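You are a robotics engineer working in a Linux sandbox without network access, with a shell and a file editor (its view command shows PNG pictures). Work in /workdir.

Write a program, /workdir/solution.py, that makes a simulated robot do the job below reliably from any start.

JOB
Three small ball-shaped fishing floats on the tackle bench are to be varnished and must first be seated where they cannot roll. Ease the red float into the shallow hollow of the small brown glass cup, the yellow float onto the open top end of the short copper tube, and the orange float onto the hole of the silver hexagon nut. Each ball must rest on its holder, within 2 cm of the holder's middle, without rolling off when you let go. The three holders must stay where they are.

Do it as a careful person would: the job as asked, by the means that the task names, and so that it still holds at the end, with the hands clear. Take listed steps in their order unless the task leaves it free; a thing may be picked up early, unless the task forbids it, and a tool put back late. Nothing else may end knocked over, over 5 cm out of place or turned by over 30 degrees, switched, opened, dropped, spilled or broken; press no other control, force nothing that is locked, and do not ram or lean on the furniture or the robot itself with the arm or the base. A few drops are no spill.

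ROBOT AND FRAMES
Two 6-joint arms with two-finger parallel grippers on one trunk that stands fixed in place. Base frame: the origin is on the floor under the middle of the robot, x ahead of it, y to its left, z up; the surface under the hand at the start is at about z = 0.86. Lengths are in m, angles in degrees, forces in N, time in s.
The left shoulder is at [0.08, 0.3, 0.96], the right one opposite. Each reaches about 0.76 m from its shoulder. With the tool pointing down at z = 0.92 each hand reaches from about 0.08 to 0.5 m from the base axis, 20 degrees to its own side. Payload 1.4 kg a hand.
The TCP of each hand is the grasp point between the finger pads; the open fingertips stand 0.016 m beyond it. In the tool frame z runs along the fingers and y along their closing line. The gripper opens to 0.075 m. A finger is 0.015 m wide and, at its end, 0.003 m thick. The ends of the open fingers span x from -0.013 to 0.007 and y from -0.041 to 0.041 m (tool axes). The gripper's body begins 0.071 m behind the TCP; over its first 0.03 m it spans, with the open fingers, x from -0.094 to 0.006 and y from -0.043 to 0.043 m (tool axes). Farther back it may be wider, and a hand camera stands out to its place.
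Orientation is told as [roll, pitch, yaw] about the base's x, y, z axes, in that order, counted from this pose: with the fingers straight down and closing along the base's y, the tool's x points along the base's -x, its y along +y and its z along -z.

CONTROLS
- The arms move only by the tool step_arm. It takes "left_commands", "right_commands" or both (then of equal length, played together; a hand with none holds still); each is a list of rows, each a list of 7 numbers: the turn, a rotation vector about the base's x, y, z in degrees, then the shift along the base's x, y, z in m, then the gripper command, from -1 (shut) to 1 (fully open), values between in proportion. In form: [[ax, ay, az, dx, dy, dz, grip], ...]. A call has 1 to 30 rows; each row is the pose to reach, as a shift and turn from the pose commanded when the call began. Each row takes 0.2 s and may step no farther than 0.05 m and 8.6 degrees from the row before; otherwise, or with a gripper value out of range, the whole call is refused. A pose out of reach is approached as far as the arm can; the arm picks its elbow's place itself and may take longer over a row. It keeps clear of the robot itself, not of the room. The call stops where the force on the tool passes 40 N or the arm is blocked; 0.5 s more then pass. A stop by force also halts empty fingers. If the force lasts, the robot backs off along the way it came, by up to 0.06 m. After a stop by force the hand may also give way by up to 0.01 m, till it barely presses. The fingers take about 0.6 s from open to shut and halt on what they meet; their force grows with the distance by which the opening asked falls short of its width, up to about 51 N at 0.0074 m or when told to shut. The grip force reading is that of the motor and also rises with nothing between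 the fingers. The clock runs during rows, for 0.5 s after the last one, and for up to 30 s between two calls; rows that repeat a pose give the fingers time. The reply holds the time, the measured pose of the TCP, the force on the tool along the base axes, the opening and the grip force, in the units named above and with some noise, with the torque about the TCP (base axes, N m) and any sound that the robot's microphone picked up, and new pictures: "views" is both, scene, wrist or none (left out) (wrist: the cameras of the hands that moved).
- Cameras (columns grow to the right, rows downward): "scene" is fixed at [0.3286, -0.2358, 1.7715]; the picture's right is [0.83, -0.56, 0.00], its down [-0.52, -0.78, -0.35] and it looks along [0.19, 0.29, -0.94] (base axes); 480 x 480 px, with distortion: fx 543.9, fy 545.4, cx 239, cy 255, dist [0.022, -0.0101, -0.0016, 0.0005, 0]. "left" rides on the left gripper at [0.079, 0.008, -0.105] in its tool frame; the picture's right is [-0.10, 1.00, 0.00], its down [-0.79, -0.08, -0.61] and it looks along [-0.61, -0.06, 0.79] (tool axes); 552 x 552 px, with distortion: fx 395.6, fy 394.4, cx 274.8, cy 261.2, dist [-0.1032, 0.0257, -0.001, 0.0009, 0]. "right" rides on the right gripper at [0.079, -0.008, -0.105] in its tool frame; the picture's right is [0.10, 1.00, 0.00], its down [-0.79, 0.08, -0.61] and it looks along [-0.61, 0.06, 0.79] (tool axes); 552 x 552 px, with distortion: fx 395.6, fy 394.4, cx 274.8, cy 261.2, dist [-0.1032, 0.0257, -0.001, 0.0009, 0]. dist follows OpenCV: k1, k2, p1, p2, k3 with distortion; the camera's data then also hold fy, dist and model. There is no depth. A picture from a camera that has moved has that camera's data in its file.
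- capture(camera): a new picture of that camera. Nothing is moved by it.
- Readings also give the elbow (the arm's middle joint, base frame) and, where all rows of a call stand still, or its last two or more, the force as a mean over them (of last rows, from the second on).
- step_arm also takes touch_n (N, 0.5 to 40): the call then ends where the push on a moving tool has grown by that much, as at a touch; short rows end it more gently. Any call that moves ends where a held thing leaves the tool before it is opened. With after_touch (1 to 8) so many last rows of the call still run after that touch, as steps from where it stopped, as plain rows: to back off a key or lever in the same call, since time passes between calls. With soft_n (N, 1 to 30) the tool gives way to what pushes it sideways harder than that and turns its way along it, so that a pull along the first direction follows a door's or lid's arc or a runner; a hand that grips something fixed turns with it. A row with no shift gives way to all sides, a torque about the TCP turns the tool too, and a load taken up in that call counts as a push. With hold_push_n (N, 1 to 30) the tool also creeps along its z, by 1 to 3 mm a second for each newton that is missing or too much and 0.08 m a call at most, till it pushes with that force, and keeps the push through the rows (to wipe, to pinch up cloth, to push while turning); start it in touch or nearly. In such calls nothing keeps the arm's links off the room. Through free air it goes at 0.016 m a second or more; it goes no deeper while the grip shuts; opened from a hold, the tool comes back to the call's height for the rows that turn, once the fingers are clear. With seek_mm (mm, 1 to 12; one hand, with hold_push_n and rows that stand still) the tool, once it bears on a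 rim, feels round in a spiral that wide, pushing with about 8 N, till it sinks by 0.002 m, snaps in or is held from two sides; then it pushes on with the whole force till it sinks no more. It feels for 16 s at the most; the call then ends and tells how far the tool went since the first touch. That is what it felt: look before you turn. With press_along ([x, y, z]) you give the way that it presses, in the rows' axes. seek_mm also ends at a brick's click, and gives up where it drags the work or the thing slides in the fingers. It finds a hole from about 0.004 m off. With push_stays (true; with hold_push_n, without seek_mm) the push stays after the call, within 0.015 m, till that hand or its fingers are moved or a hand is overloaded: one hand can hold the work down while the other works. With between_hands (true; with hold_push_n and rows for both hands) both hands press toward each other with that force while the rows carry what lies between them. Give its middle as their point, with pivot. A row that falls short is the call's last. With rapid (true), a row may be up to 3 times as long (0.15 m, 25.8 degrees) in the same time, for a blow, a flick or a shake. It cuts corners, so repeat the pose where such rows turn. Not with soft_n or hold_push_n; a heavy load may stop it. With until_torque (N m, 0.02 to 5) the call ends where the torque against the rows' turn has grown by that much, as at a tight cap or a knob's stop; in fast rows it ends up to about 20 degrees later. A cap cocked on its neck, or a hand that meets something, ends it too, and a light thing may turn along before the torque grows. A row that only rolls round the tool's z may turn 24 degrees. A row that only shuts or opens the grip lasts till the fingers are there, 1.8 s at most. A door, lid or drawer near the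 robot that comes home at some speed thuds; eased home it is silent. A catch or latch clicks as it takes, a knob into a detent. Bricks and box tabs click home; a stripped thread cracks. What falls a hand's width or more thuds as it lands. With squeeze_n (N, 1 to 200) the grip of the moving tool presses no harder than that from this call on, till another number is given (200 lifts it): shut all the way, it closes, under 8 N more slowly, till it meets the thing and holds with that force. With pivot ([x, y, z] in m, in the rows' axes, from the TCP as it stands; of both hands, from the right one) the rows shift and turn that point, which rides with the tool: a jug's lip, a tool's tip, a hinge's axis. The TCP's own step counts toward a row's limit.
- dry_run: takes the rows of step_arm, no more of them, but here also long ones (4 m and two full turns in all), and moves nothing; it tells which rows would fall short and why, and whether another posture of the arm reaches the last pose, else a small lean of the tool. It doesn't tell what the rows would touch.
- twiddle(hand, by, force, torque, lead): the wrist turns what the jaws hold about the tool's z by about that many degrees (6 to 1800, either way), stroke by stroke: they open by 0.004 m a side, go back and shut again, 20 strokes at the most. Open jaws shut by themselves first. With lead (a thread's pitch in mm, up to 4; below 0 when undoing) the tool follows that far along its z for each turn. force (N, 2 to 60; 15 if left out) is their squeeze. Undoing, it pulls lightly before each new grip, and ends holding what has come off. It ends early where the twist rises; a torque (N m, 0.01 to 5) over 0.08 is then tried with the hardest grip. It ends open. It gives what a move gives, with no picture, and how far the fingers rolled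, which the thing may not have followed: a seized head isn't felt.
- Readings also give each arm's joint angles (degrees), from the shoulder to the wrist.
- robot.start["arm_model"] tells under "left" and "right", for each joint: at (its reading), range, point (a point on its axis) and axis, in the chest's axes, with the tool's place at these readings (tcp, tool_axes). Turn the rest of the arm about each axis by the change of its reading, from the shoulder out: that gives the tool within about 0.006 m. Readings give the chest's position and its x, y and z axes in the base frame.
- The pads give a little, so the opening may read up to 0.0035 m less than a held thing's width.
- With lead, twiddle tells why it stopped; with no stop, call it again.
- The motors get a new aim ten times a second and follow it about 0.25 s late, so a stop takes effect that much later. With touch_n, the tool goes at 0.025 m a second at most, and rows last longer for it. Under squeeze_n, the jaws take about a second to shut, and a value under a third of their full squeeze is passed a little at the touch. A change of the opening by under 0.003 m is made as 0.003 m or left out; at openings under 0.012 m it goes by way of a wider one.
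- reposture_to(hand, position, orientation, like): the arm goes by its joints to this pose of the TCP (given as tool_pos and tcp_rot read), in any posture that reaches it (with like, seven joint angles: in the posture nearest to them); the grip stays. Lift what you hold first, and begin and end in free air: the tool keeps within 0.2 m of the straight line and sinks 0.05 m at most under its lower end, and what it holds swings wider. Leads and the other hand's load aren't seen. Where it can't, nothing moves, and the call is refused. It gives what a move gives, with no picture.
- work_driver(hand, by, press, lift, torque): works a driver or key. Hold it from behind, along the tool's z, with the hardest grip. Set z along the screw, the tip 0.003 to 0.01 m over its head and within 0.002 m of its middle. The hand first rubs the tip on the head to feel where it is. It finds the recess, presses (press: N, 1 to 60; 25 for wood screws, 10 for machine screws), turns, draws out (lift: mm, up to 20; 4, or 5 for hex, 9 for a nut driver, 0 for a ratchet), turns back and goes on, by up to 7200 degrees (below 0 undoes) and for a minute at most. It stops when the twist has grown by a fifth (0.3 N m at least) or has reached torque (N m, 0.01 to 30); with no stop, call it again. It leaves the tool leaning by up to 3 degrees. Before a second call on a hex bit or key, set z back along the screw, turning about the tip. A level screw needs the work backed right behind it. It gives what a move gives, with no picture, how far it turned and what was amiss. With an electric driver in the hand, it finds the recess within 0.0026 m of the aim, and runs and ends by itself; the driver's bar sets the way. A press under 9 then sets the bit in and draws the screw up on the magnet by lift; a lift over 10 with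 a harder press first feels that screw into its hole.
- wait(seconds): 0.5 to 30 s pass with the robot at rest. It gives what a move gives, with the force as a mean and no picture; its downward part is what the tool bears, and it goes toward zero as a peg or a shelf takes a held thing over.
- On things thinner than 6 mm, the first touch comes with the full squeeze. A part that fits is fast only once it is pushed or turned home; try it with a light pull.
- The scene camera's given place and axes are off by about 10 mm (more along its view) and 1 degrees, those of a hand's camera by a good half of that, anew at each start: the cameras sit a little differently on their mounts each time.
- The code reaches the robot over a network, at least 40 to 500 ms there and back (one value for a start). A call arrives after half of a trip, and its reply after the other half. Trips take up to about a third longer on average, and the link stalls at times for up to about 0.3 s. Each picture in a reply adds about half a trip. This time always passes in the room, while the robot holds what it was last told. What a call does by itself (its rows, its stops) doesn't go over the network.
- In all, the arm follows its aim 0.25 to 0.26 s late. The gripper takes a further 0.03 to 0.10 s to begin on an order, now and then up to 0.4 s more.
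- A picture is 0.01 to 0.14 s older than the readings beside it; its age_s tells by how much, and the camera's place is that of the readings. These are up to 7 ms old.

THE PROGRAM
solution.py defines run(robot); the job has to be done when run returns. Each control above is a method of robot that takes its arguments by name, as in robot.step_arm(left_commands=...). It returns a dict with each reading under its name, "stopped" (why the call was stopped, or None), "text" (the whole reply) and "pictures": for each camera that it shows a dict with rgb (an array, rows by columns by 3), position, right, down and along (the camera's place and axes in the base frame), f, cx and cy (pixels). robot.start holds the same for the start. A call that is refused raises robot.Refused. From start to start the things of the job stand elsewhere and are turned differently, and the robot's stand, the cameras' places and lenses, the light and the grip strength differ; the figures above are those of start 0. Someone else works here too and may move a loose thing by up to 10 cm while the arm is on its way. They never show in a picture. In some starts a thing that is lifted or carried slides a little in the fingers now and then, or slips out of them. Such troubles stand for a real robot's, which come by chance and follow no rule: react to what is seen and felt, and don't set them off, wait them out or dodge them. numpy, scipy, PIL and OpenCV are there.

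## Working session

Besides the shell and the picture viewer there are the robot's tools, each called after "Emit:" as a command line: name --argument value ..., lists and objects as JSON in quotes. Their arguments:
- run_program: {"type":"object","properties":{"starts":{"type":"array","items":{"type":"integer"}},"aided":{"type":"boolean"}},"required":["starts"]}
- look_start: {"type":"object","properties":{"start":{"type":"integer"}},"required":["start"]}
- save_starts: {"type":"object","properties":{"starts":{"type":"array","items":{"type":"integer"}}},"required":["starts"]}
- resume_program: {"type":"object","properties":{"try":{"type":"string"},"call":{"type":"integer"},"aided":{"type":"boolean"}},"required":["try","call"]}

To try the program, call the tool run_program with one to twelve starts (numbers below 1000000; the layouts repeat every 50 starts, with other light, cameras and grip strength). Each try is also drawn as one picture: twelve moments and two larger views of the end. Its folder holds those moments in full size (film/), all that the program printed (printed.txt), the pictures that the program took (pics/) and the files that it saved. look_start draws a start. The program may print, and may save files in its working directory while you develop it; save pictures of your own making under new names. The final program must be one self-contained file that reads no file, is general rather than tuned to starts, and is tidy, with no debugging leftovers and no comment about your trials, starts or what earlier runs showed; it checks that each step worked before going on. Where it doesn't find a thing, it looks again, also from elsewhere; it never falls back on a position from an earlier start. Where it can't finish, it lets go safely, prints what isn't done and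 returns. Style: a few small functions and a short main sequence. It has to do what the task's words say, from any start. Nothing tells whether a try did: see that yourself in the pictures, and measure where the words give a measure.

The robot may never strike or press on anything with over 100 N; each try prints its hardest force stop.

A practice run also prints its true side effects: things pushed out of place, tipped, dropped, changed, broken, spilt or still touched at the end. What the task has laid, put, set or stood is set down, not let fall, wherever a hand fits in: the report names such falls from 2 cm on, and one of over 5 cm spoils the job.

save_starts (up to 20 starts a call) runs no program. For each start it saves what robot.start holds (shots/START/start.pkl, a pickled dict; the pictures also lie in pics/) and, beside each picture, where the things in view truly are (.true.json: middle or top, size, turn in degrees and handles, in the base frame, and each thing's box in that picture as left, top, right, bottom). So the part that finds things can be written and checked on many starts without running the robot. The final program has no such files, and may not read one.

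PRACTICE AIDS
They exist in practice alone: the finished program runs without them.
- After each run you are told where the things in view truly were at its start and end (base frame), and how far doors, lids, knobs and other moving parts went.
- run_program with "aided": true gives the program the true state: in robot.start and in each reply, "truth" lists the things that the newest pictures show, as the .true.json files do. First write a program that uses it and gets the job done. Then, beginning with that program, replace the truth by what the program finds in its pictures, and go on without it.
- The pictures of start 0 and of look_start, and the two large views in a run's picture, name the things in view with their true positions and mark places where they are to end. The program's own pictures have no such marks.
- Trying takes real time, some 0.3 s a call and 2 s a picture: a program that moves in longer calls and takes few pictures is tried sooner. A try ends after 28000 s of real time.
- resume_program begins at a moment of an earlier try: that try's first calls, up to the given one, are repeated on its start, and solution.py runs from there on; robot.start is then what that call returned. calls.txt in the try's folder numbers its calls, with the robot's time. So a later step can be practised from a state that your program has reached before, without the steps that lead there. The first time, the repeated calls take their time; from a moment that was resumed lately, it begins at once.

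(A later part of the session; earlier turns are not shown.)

View /workdir/dev/ends_047.png

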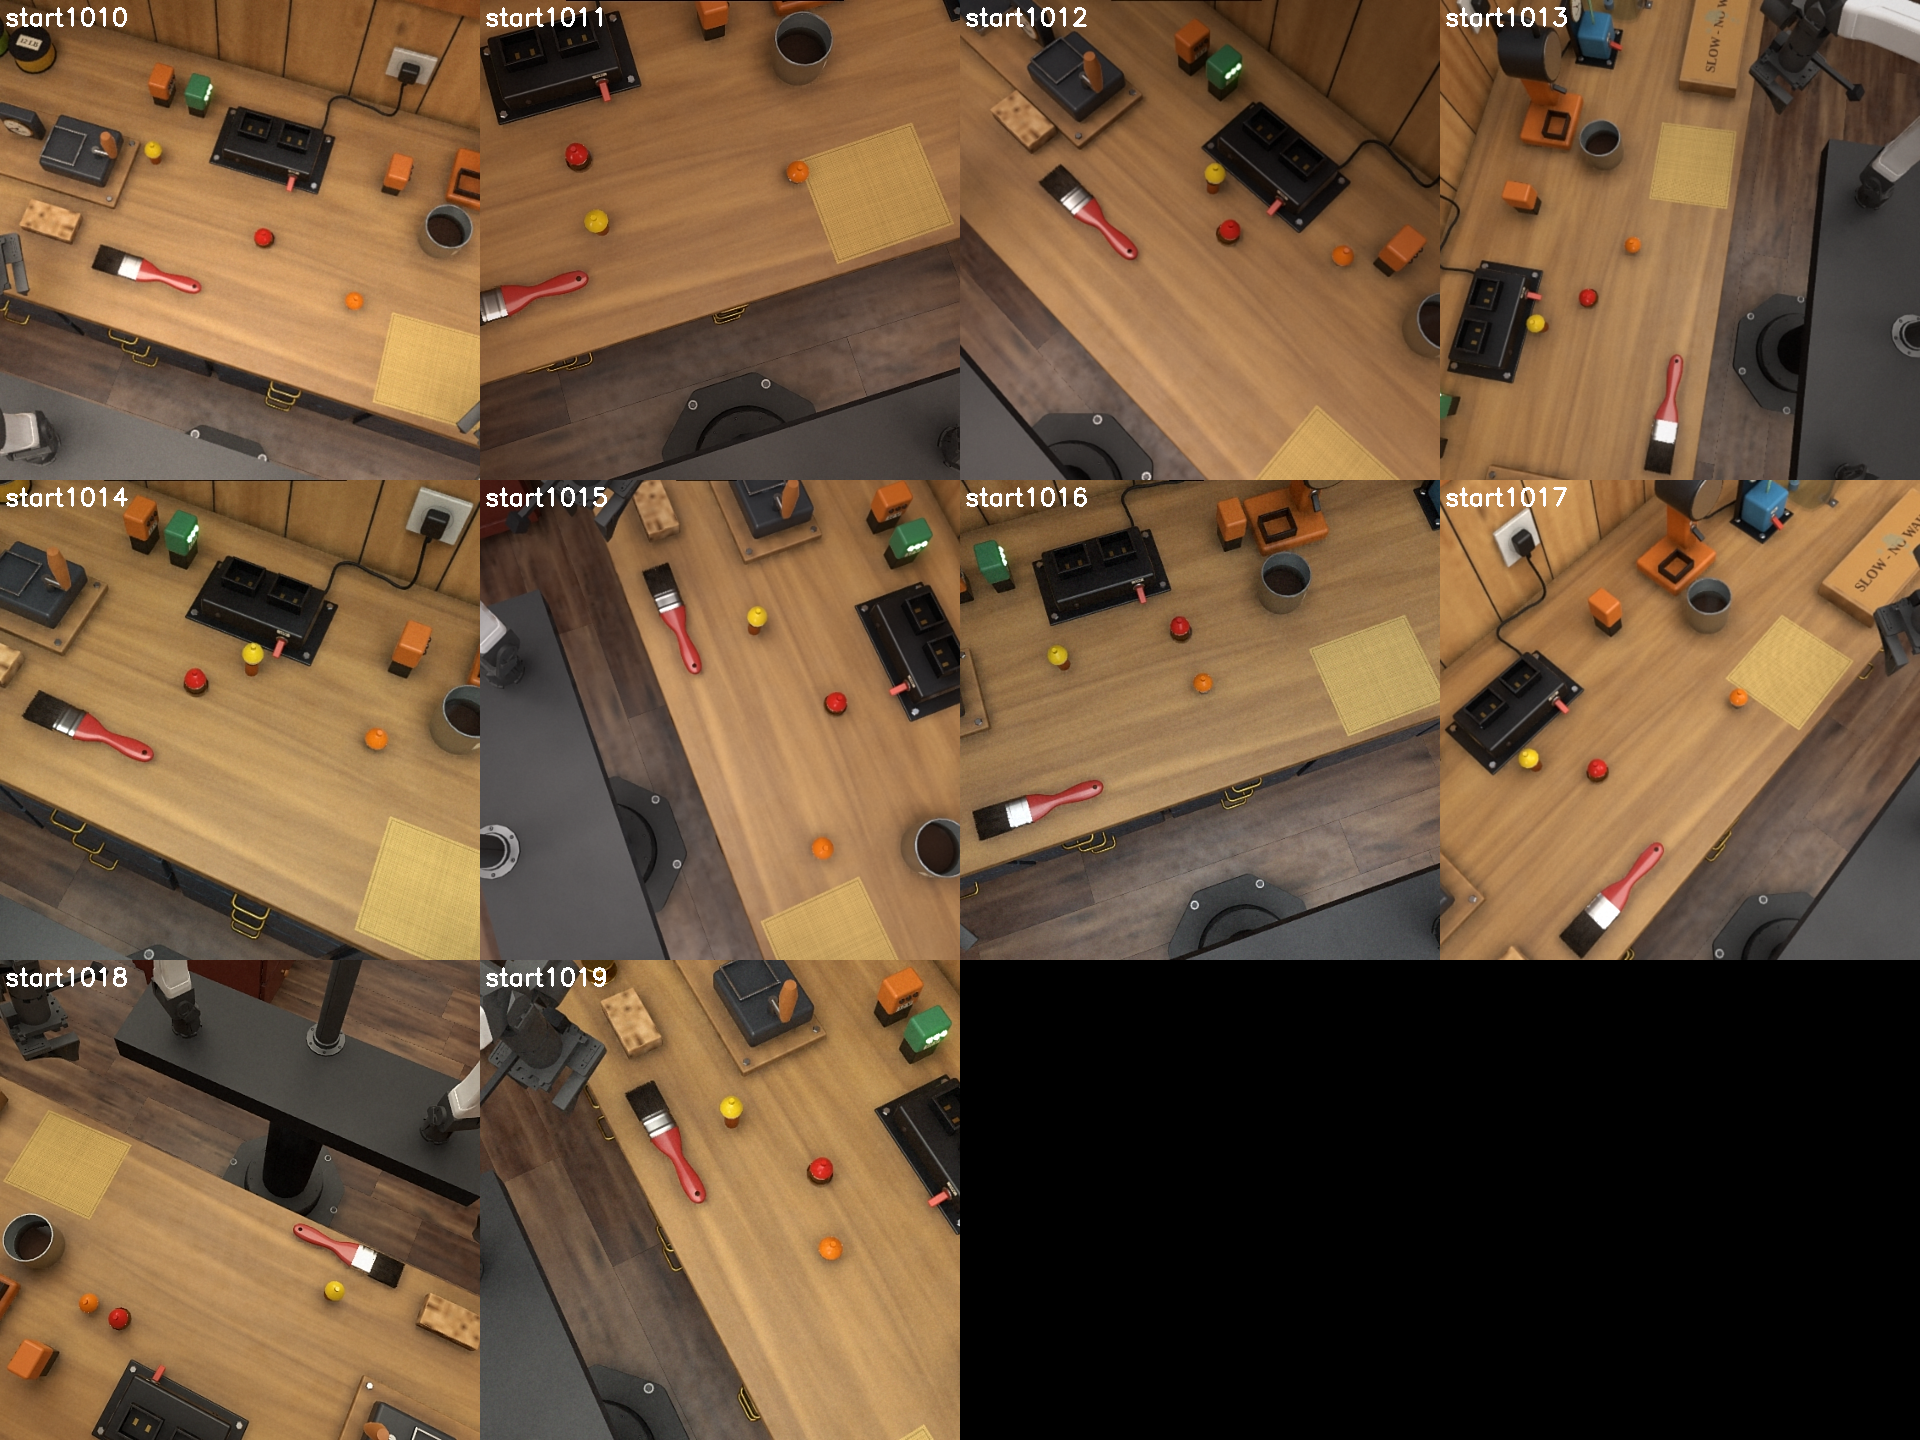

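View /workdir/dev/ends_048.png

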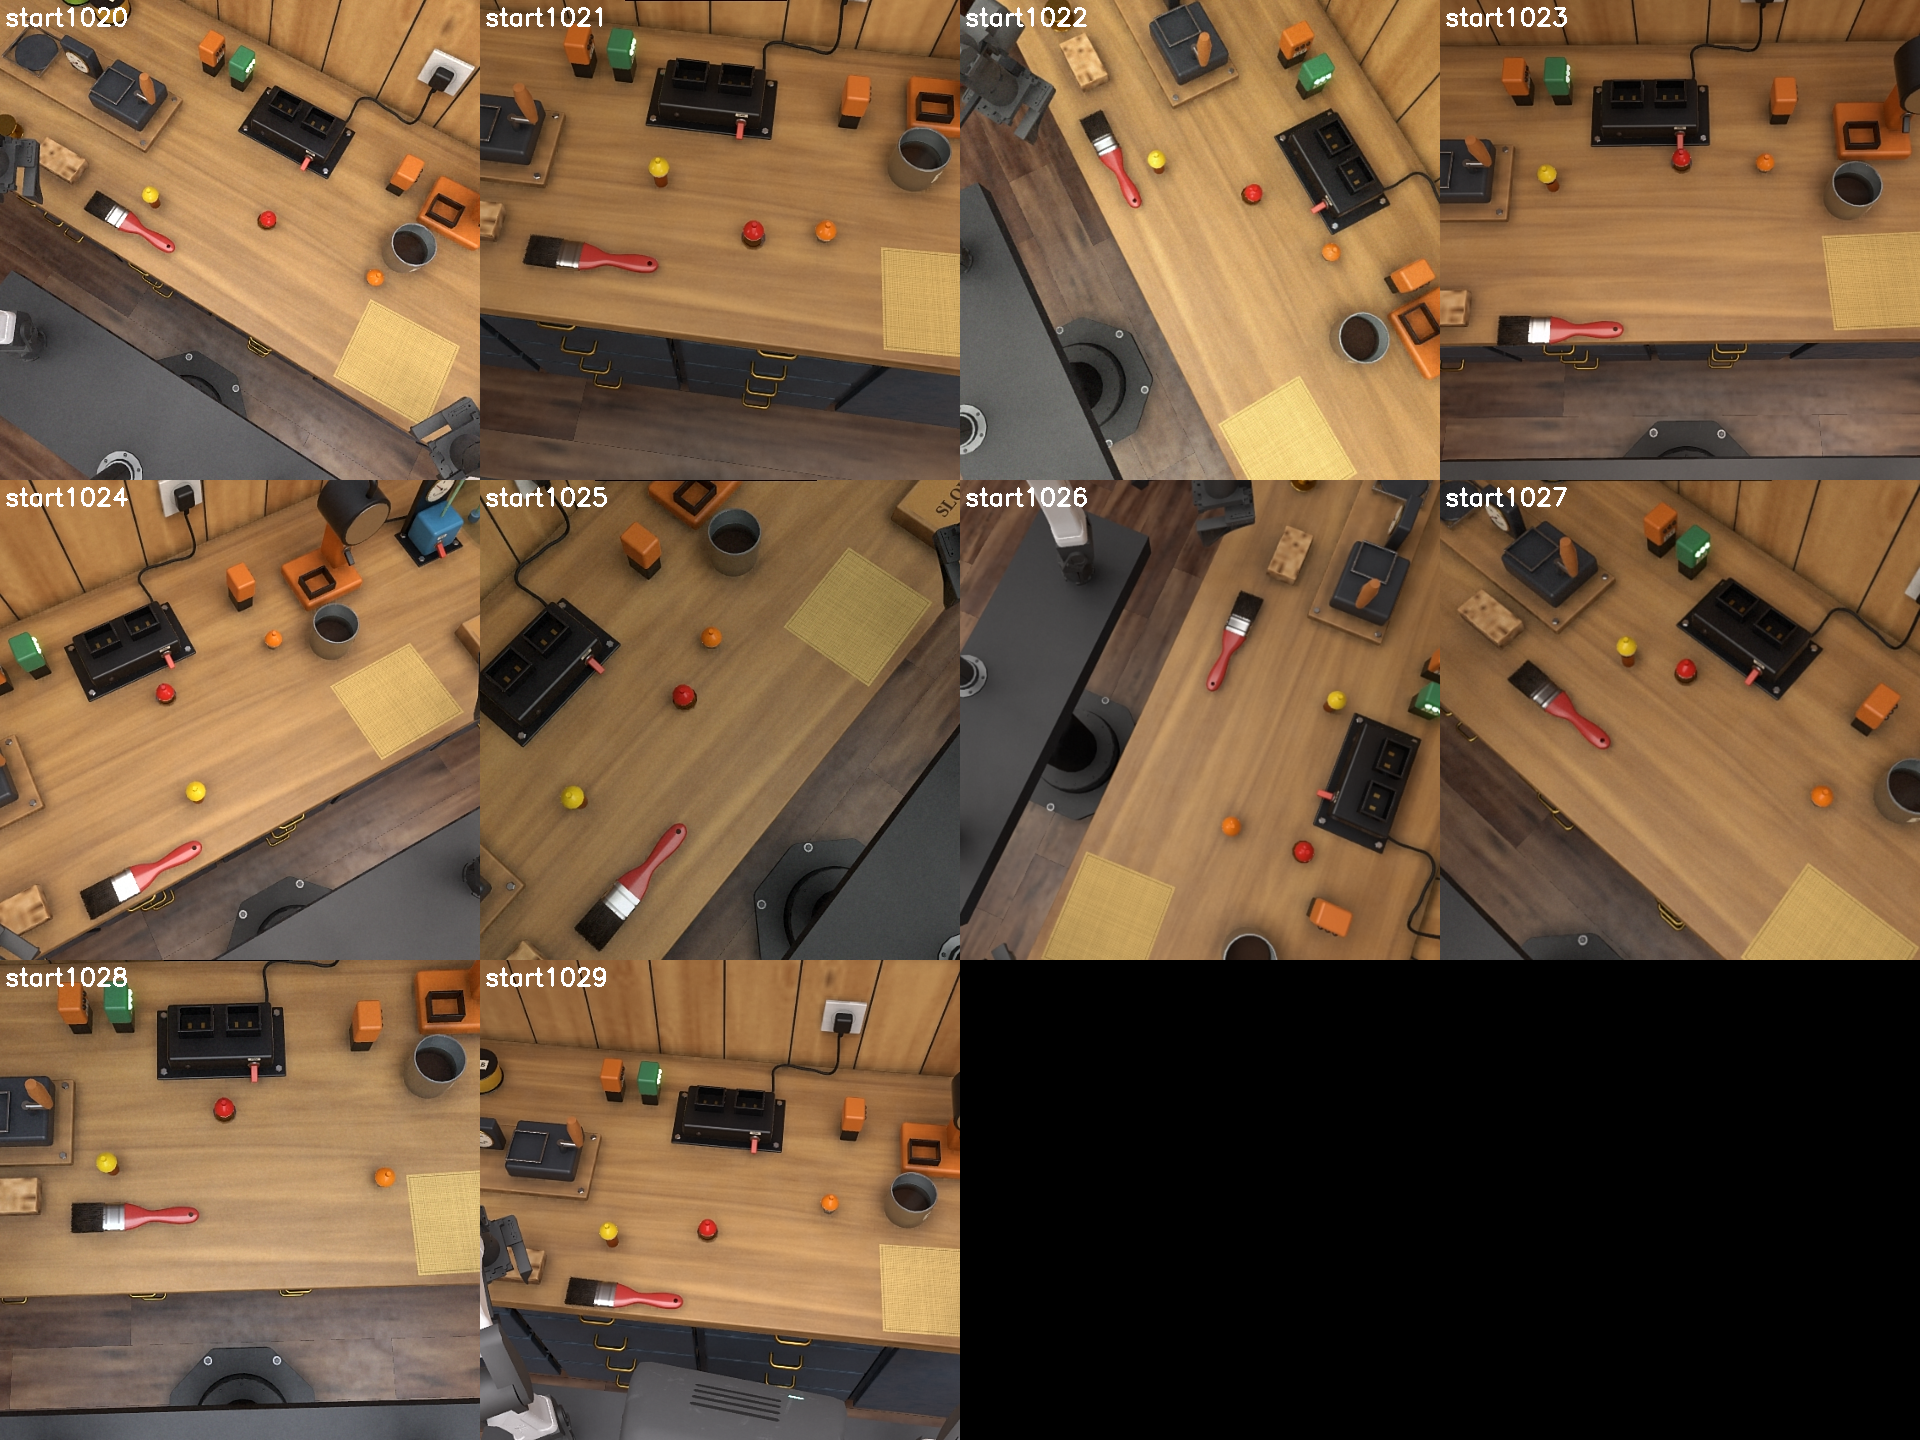

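View /workdir/dev/ends_049.png

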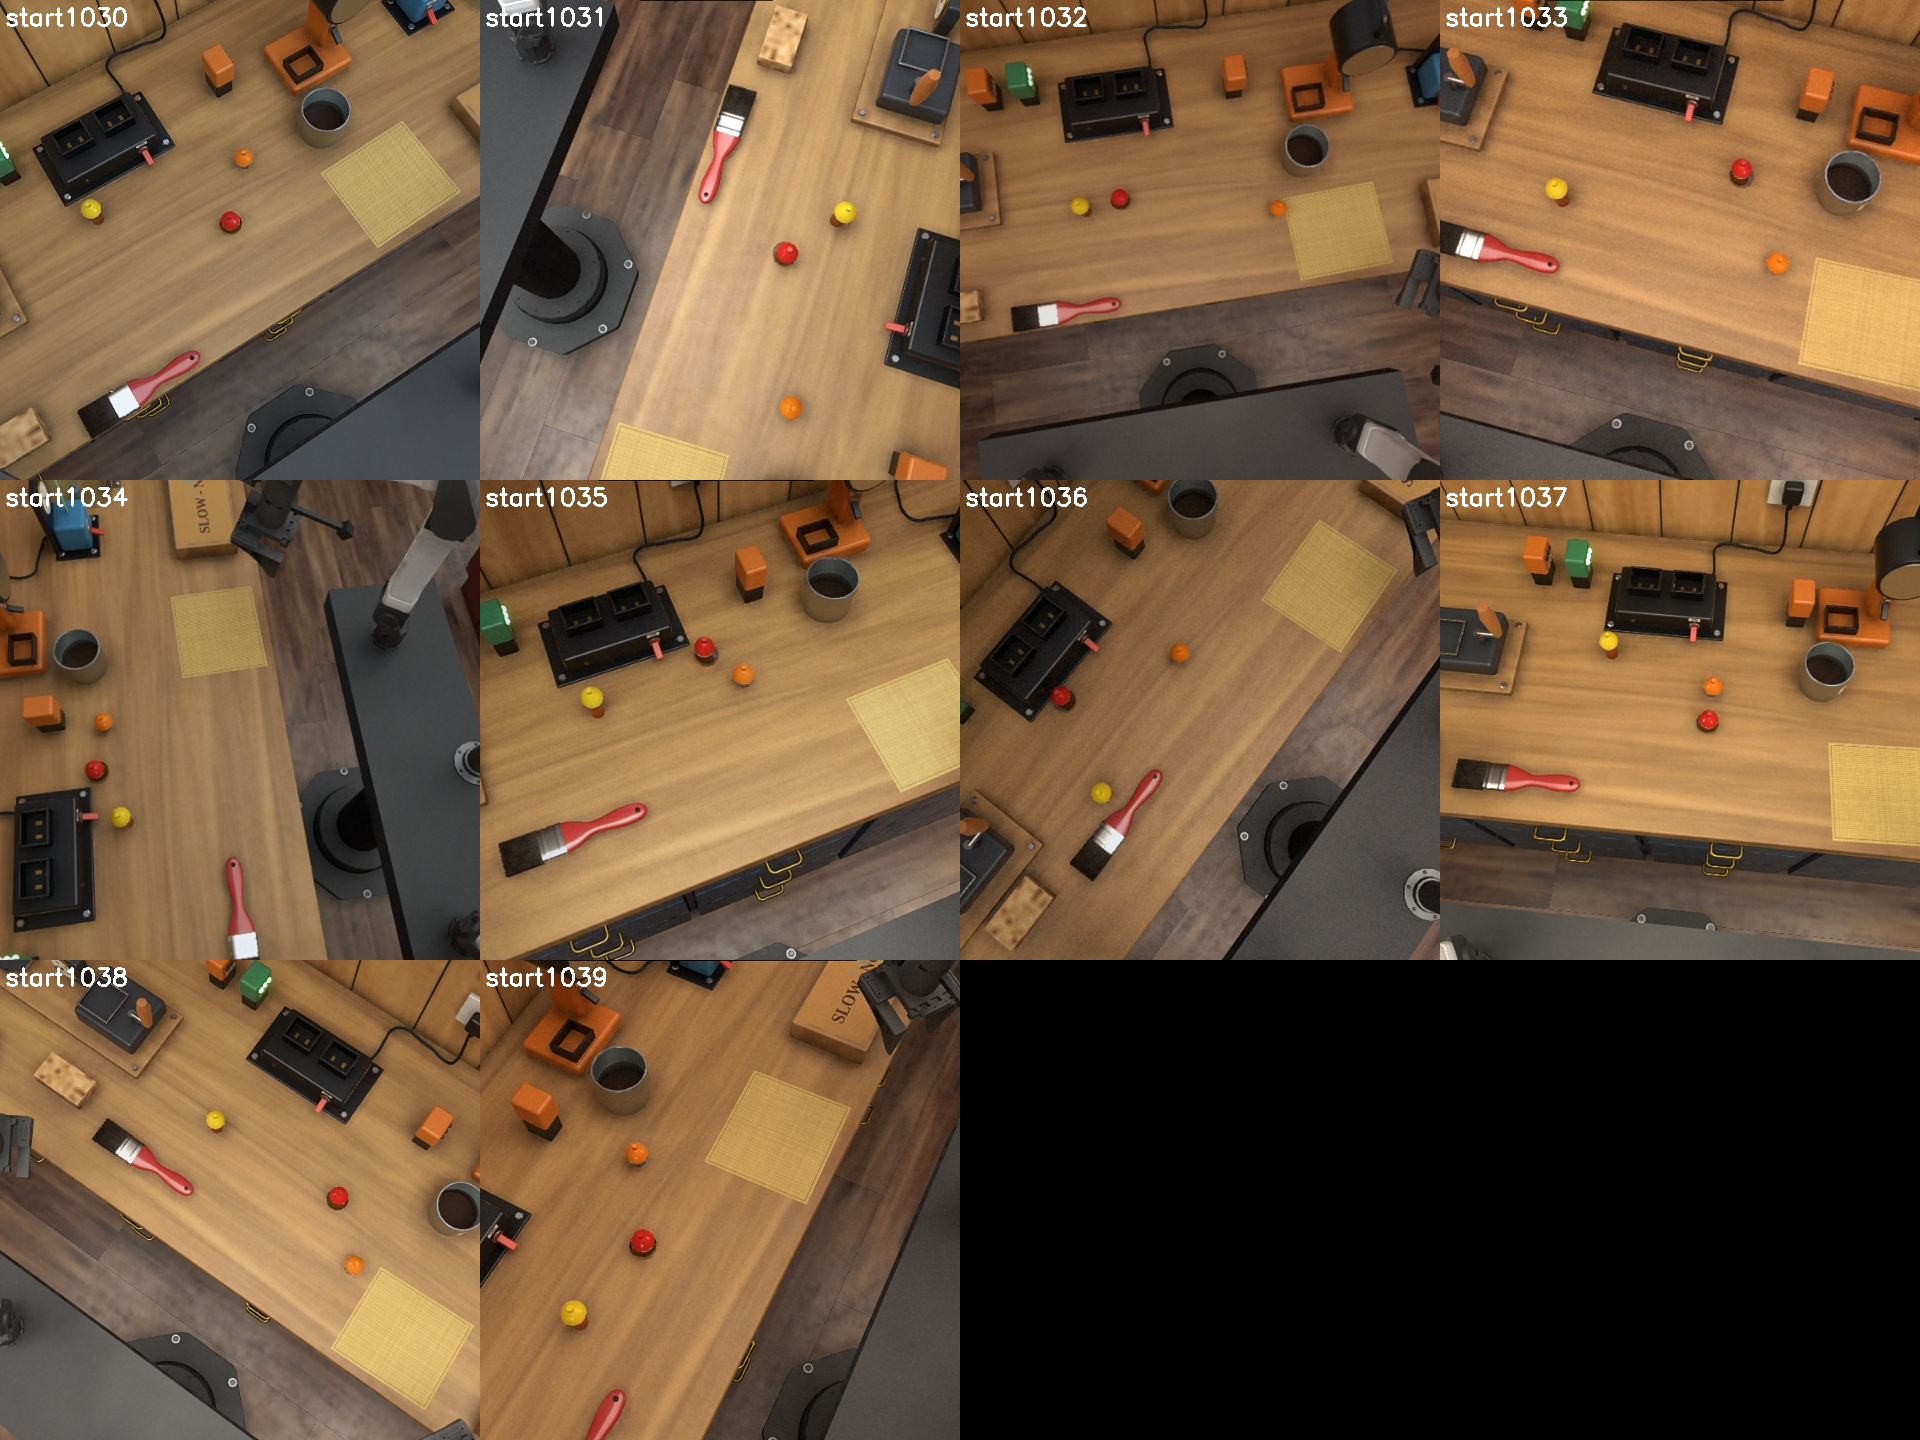

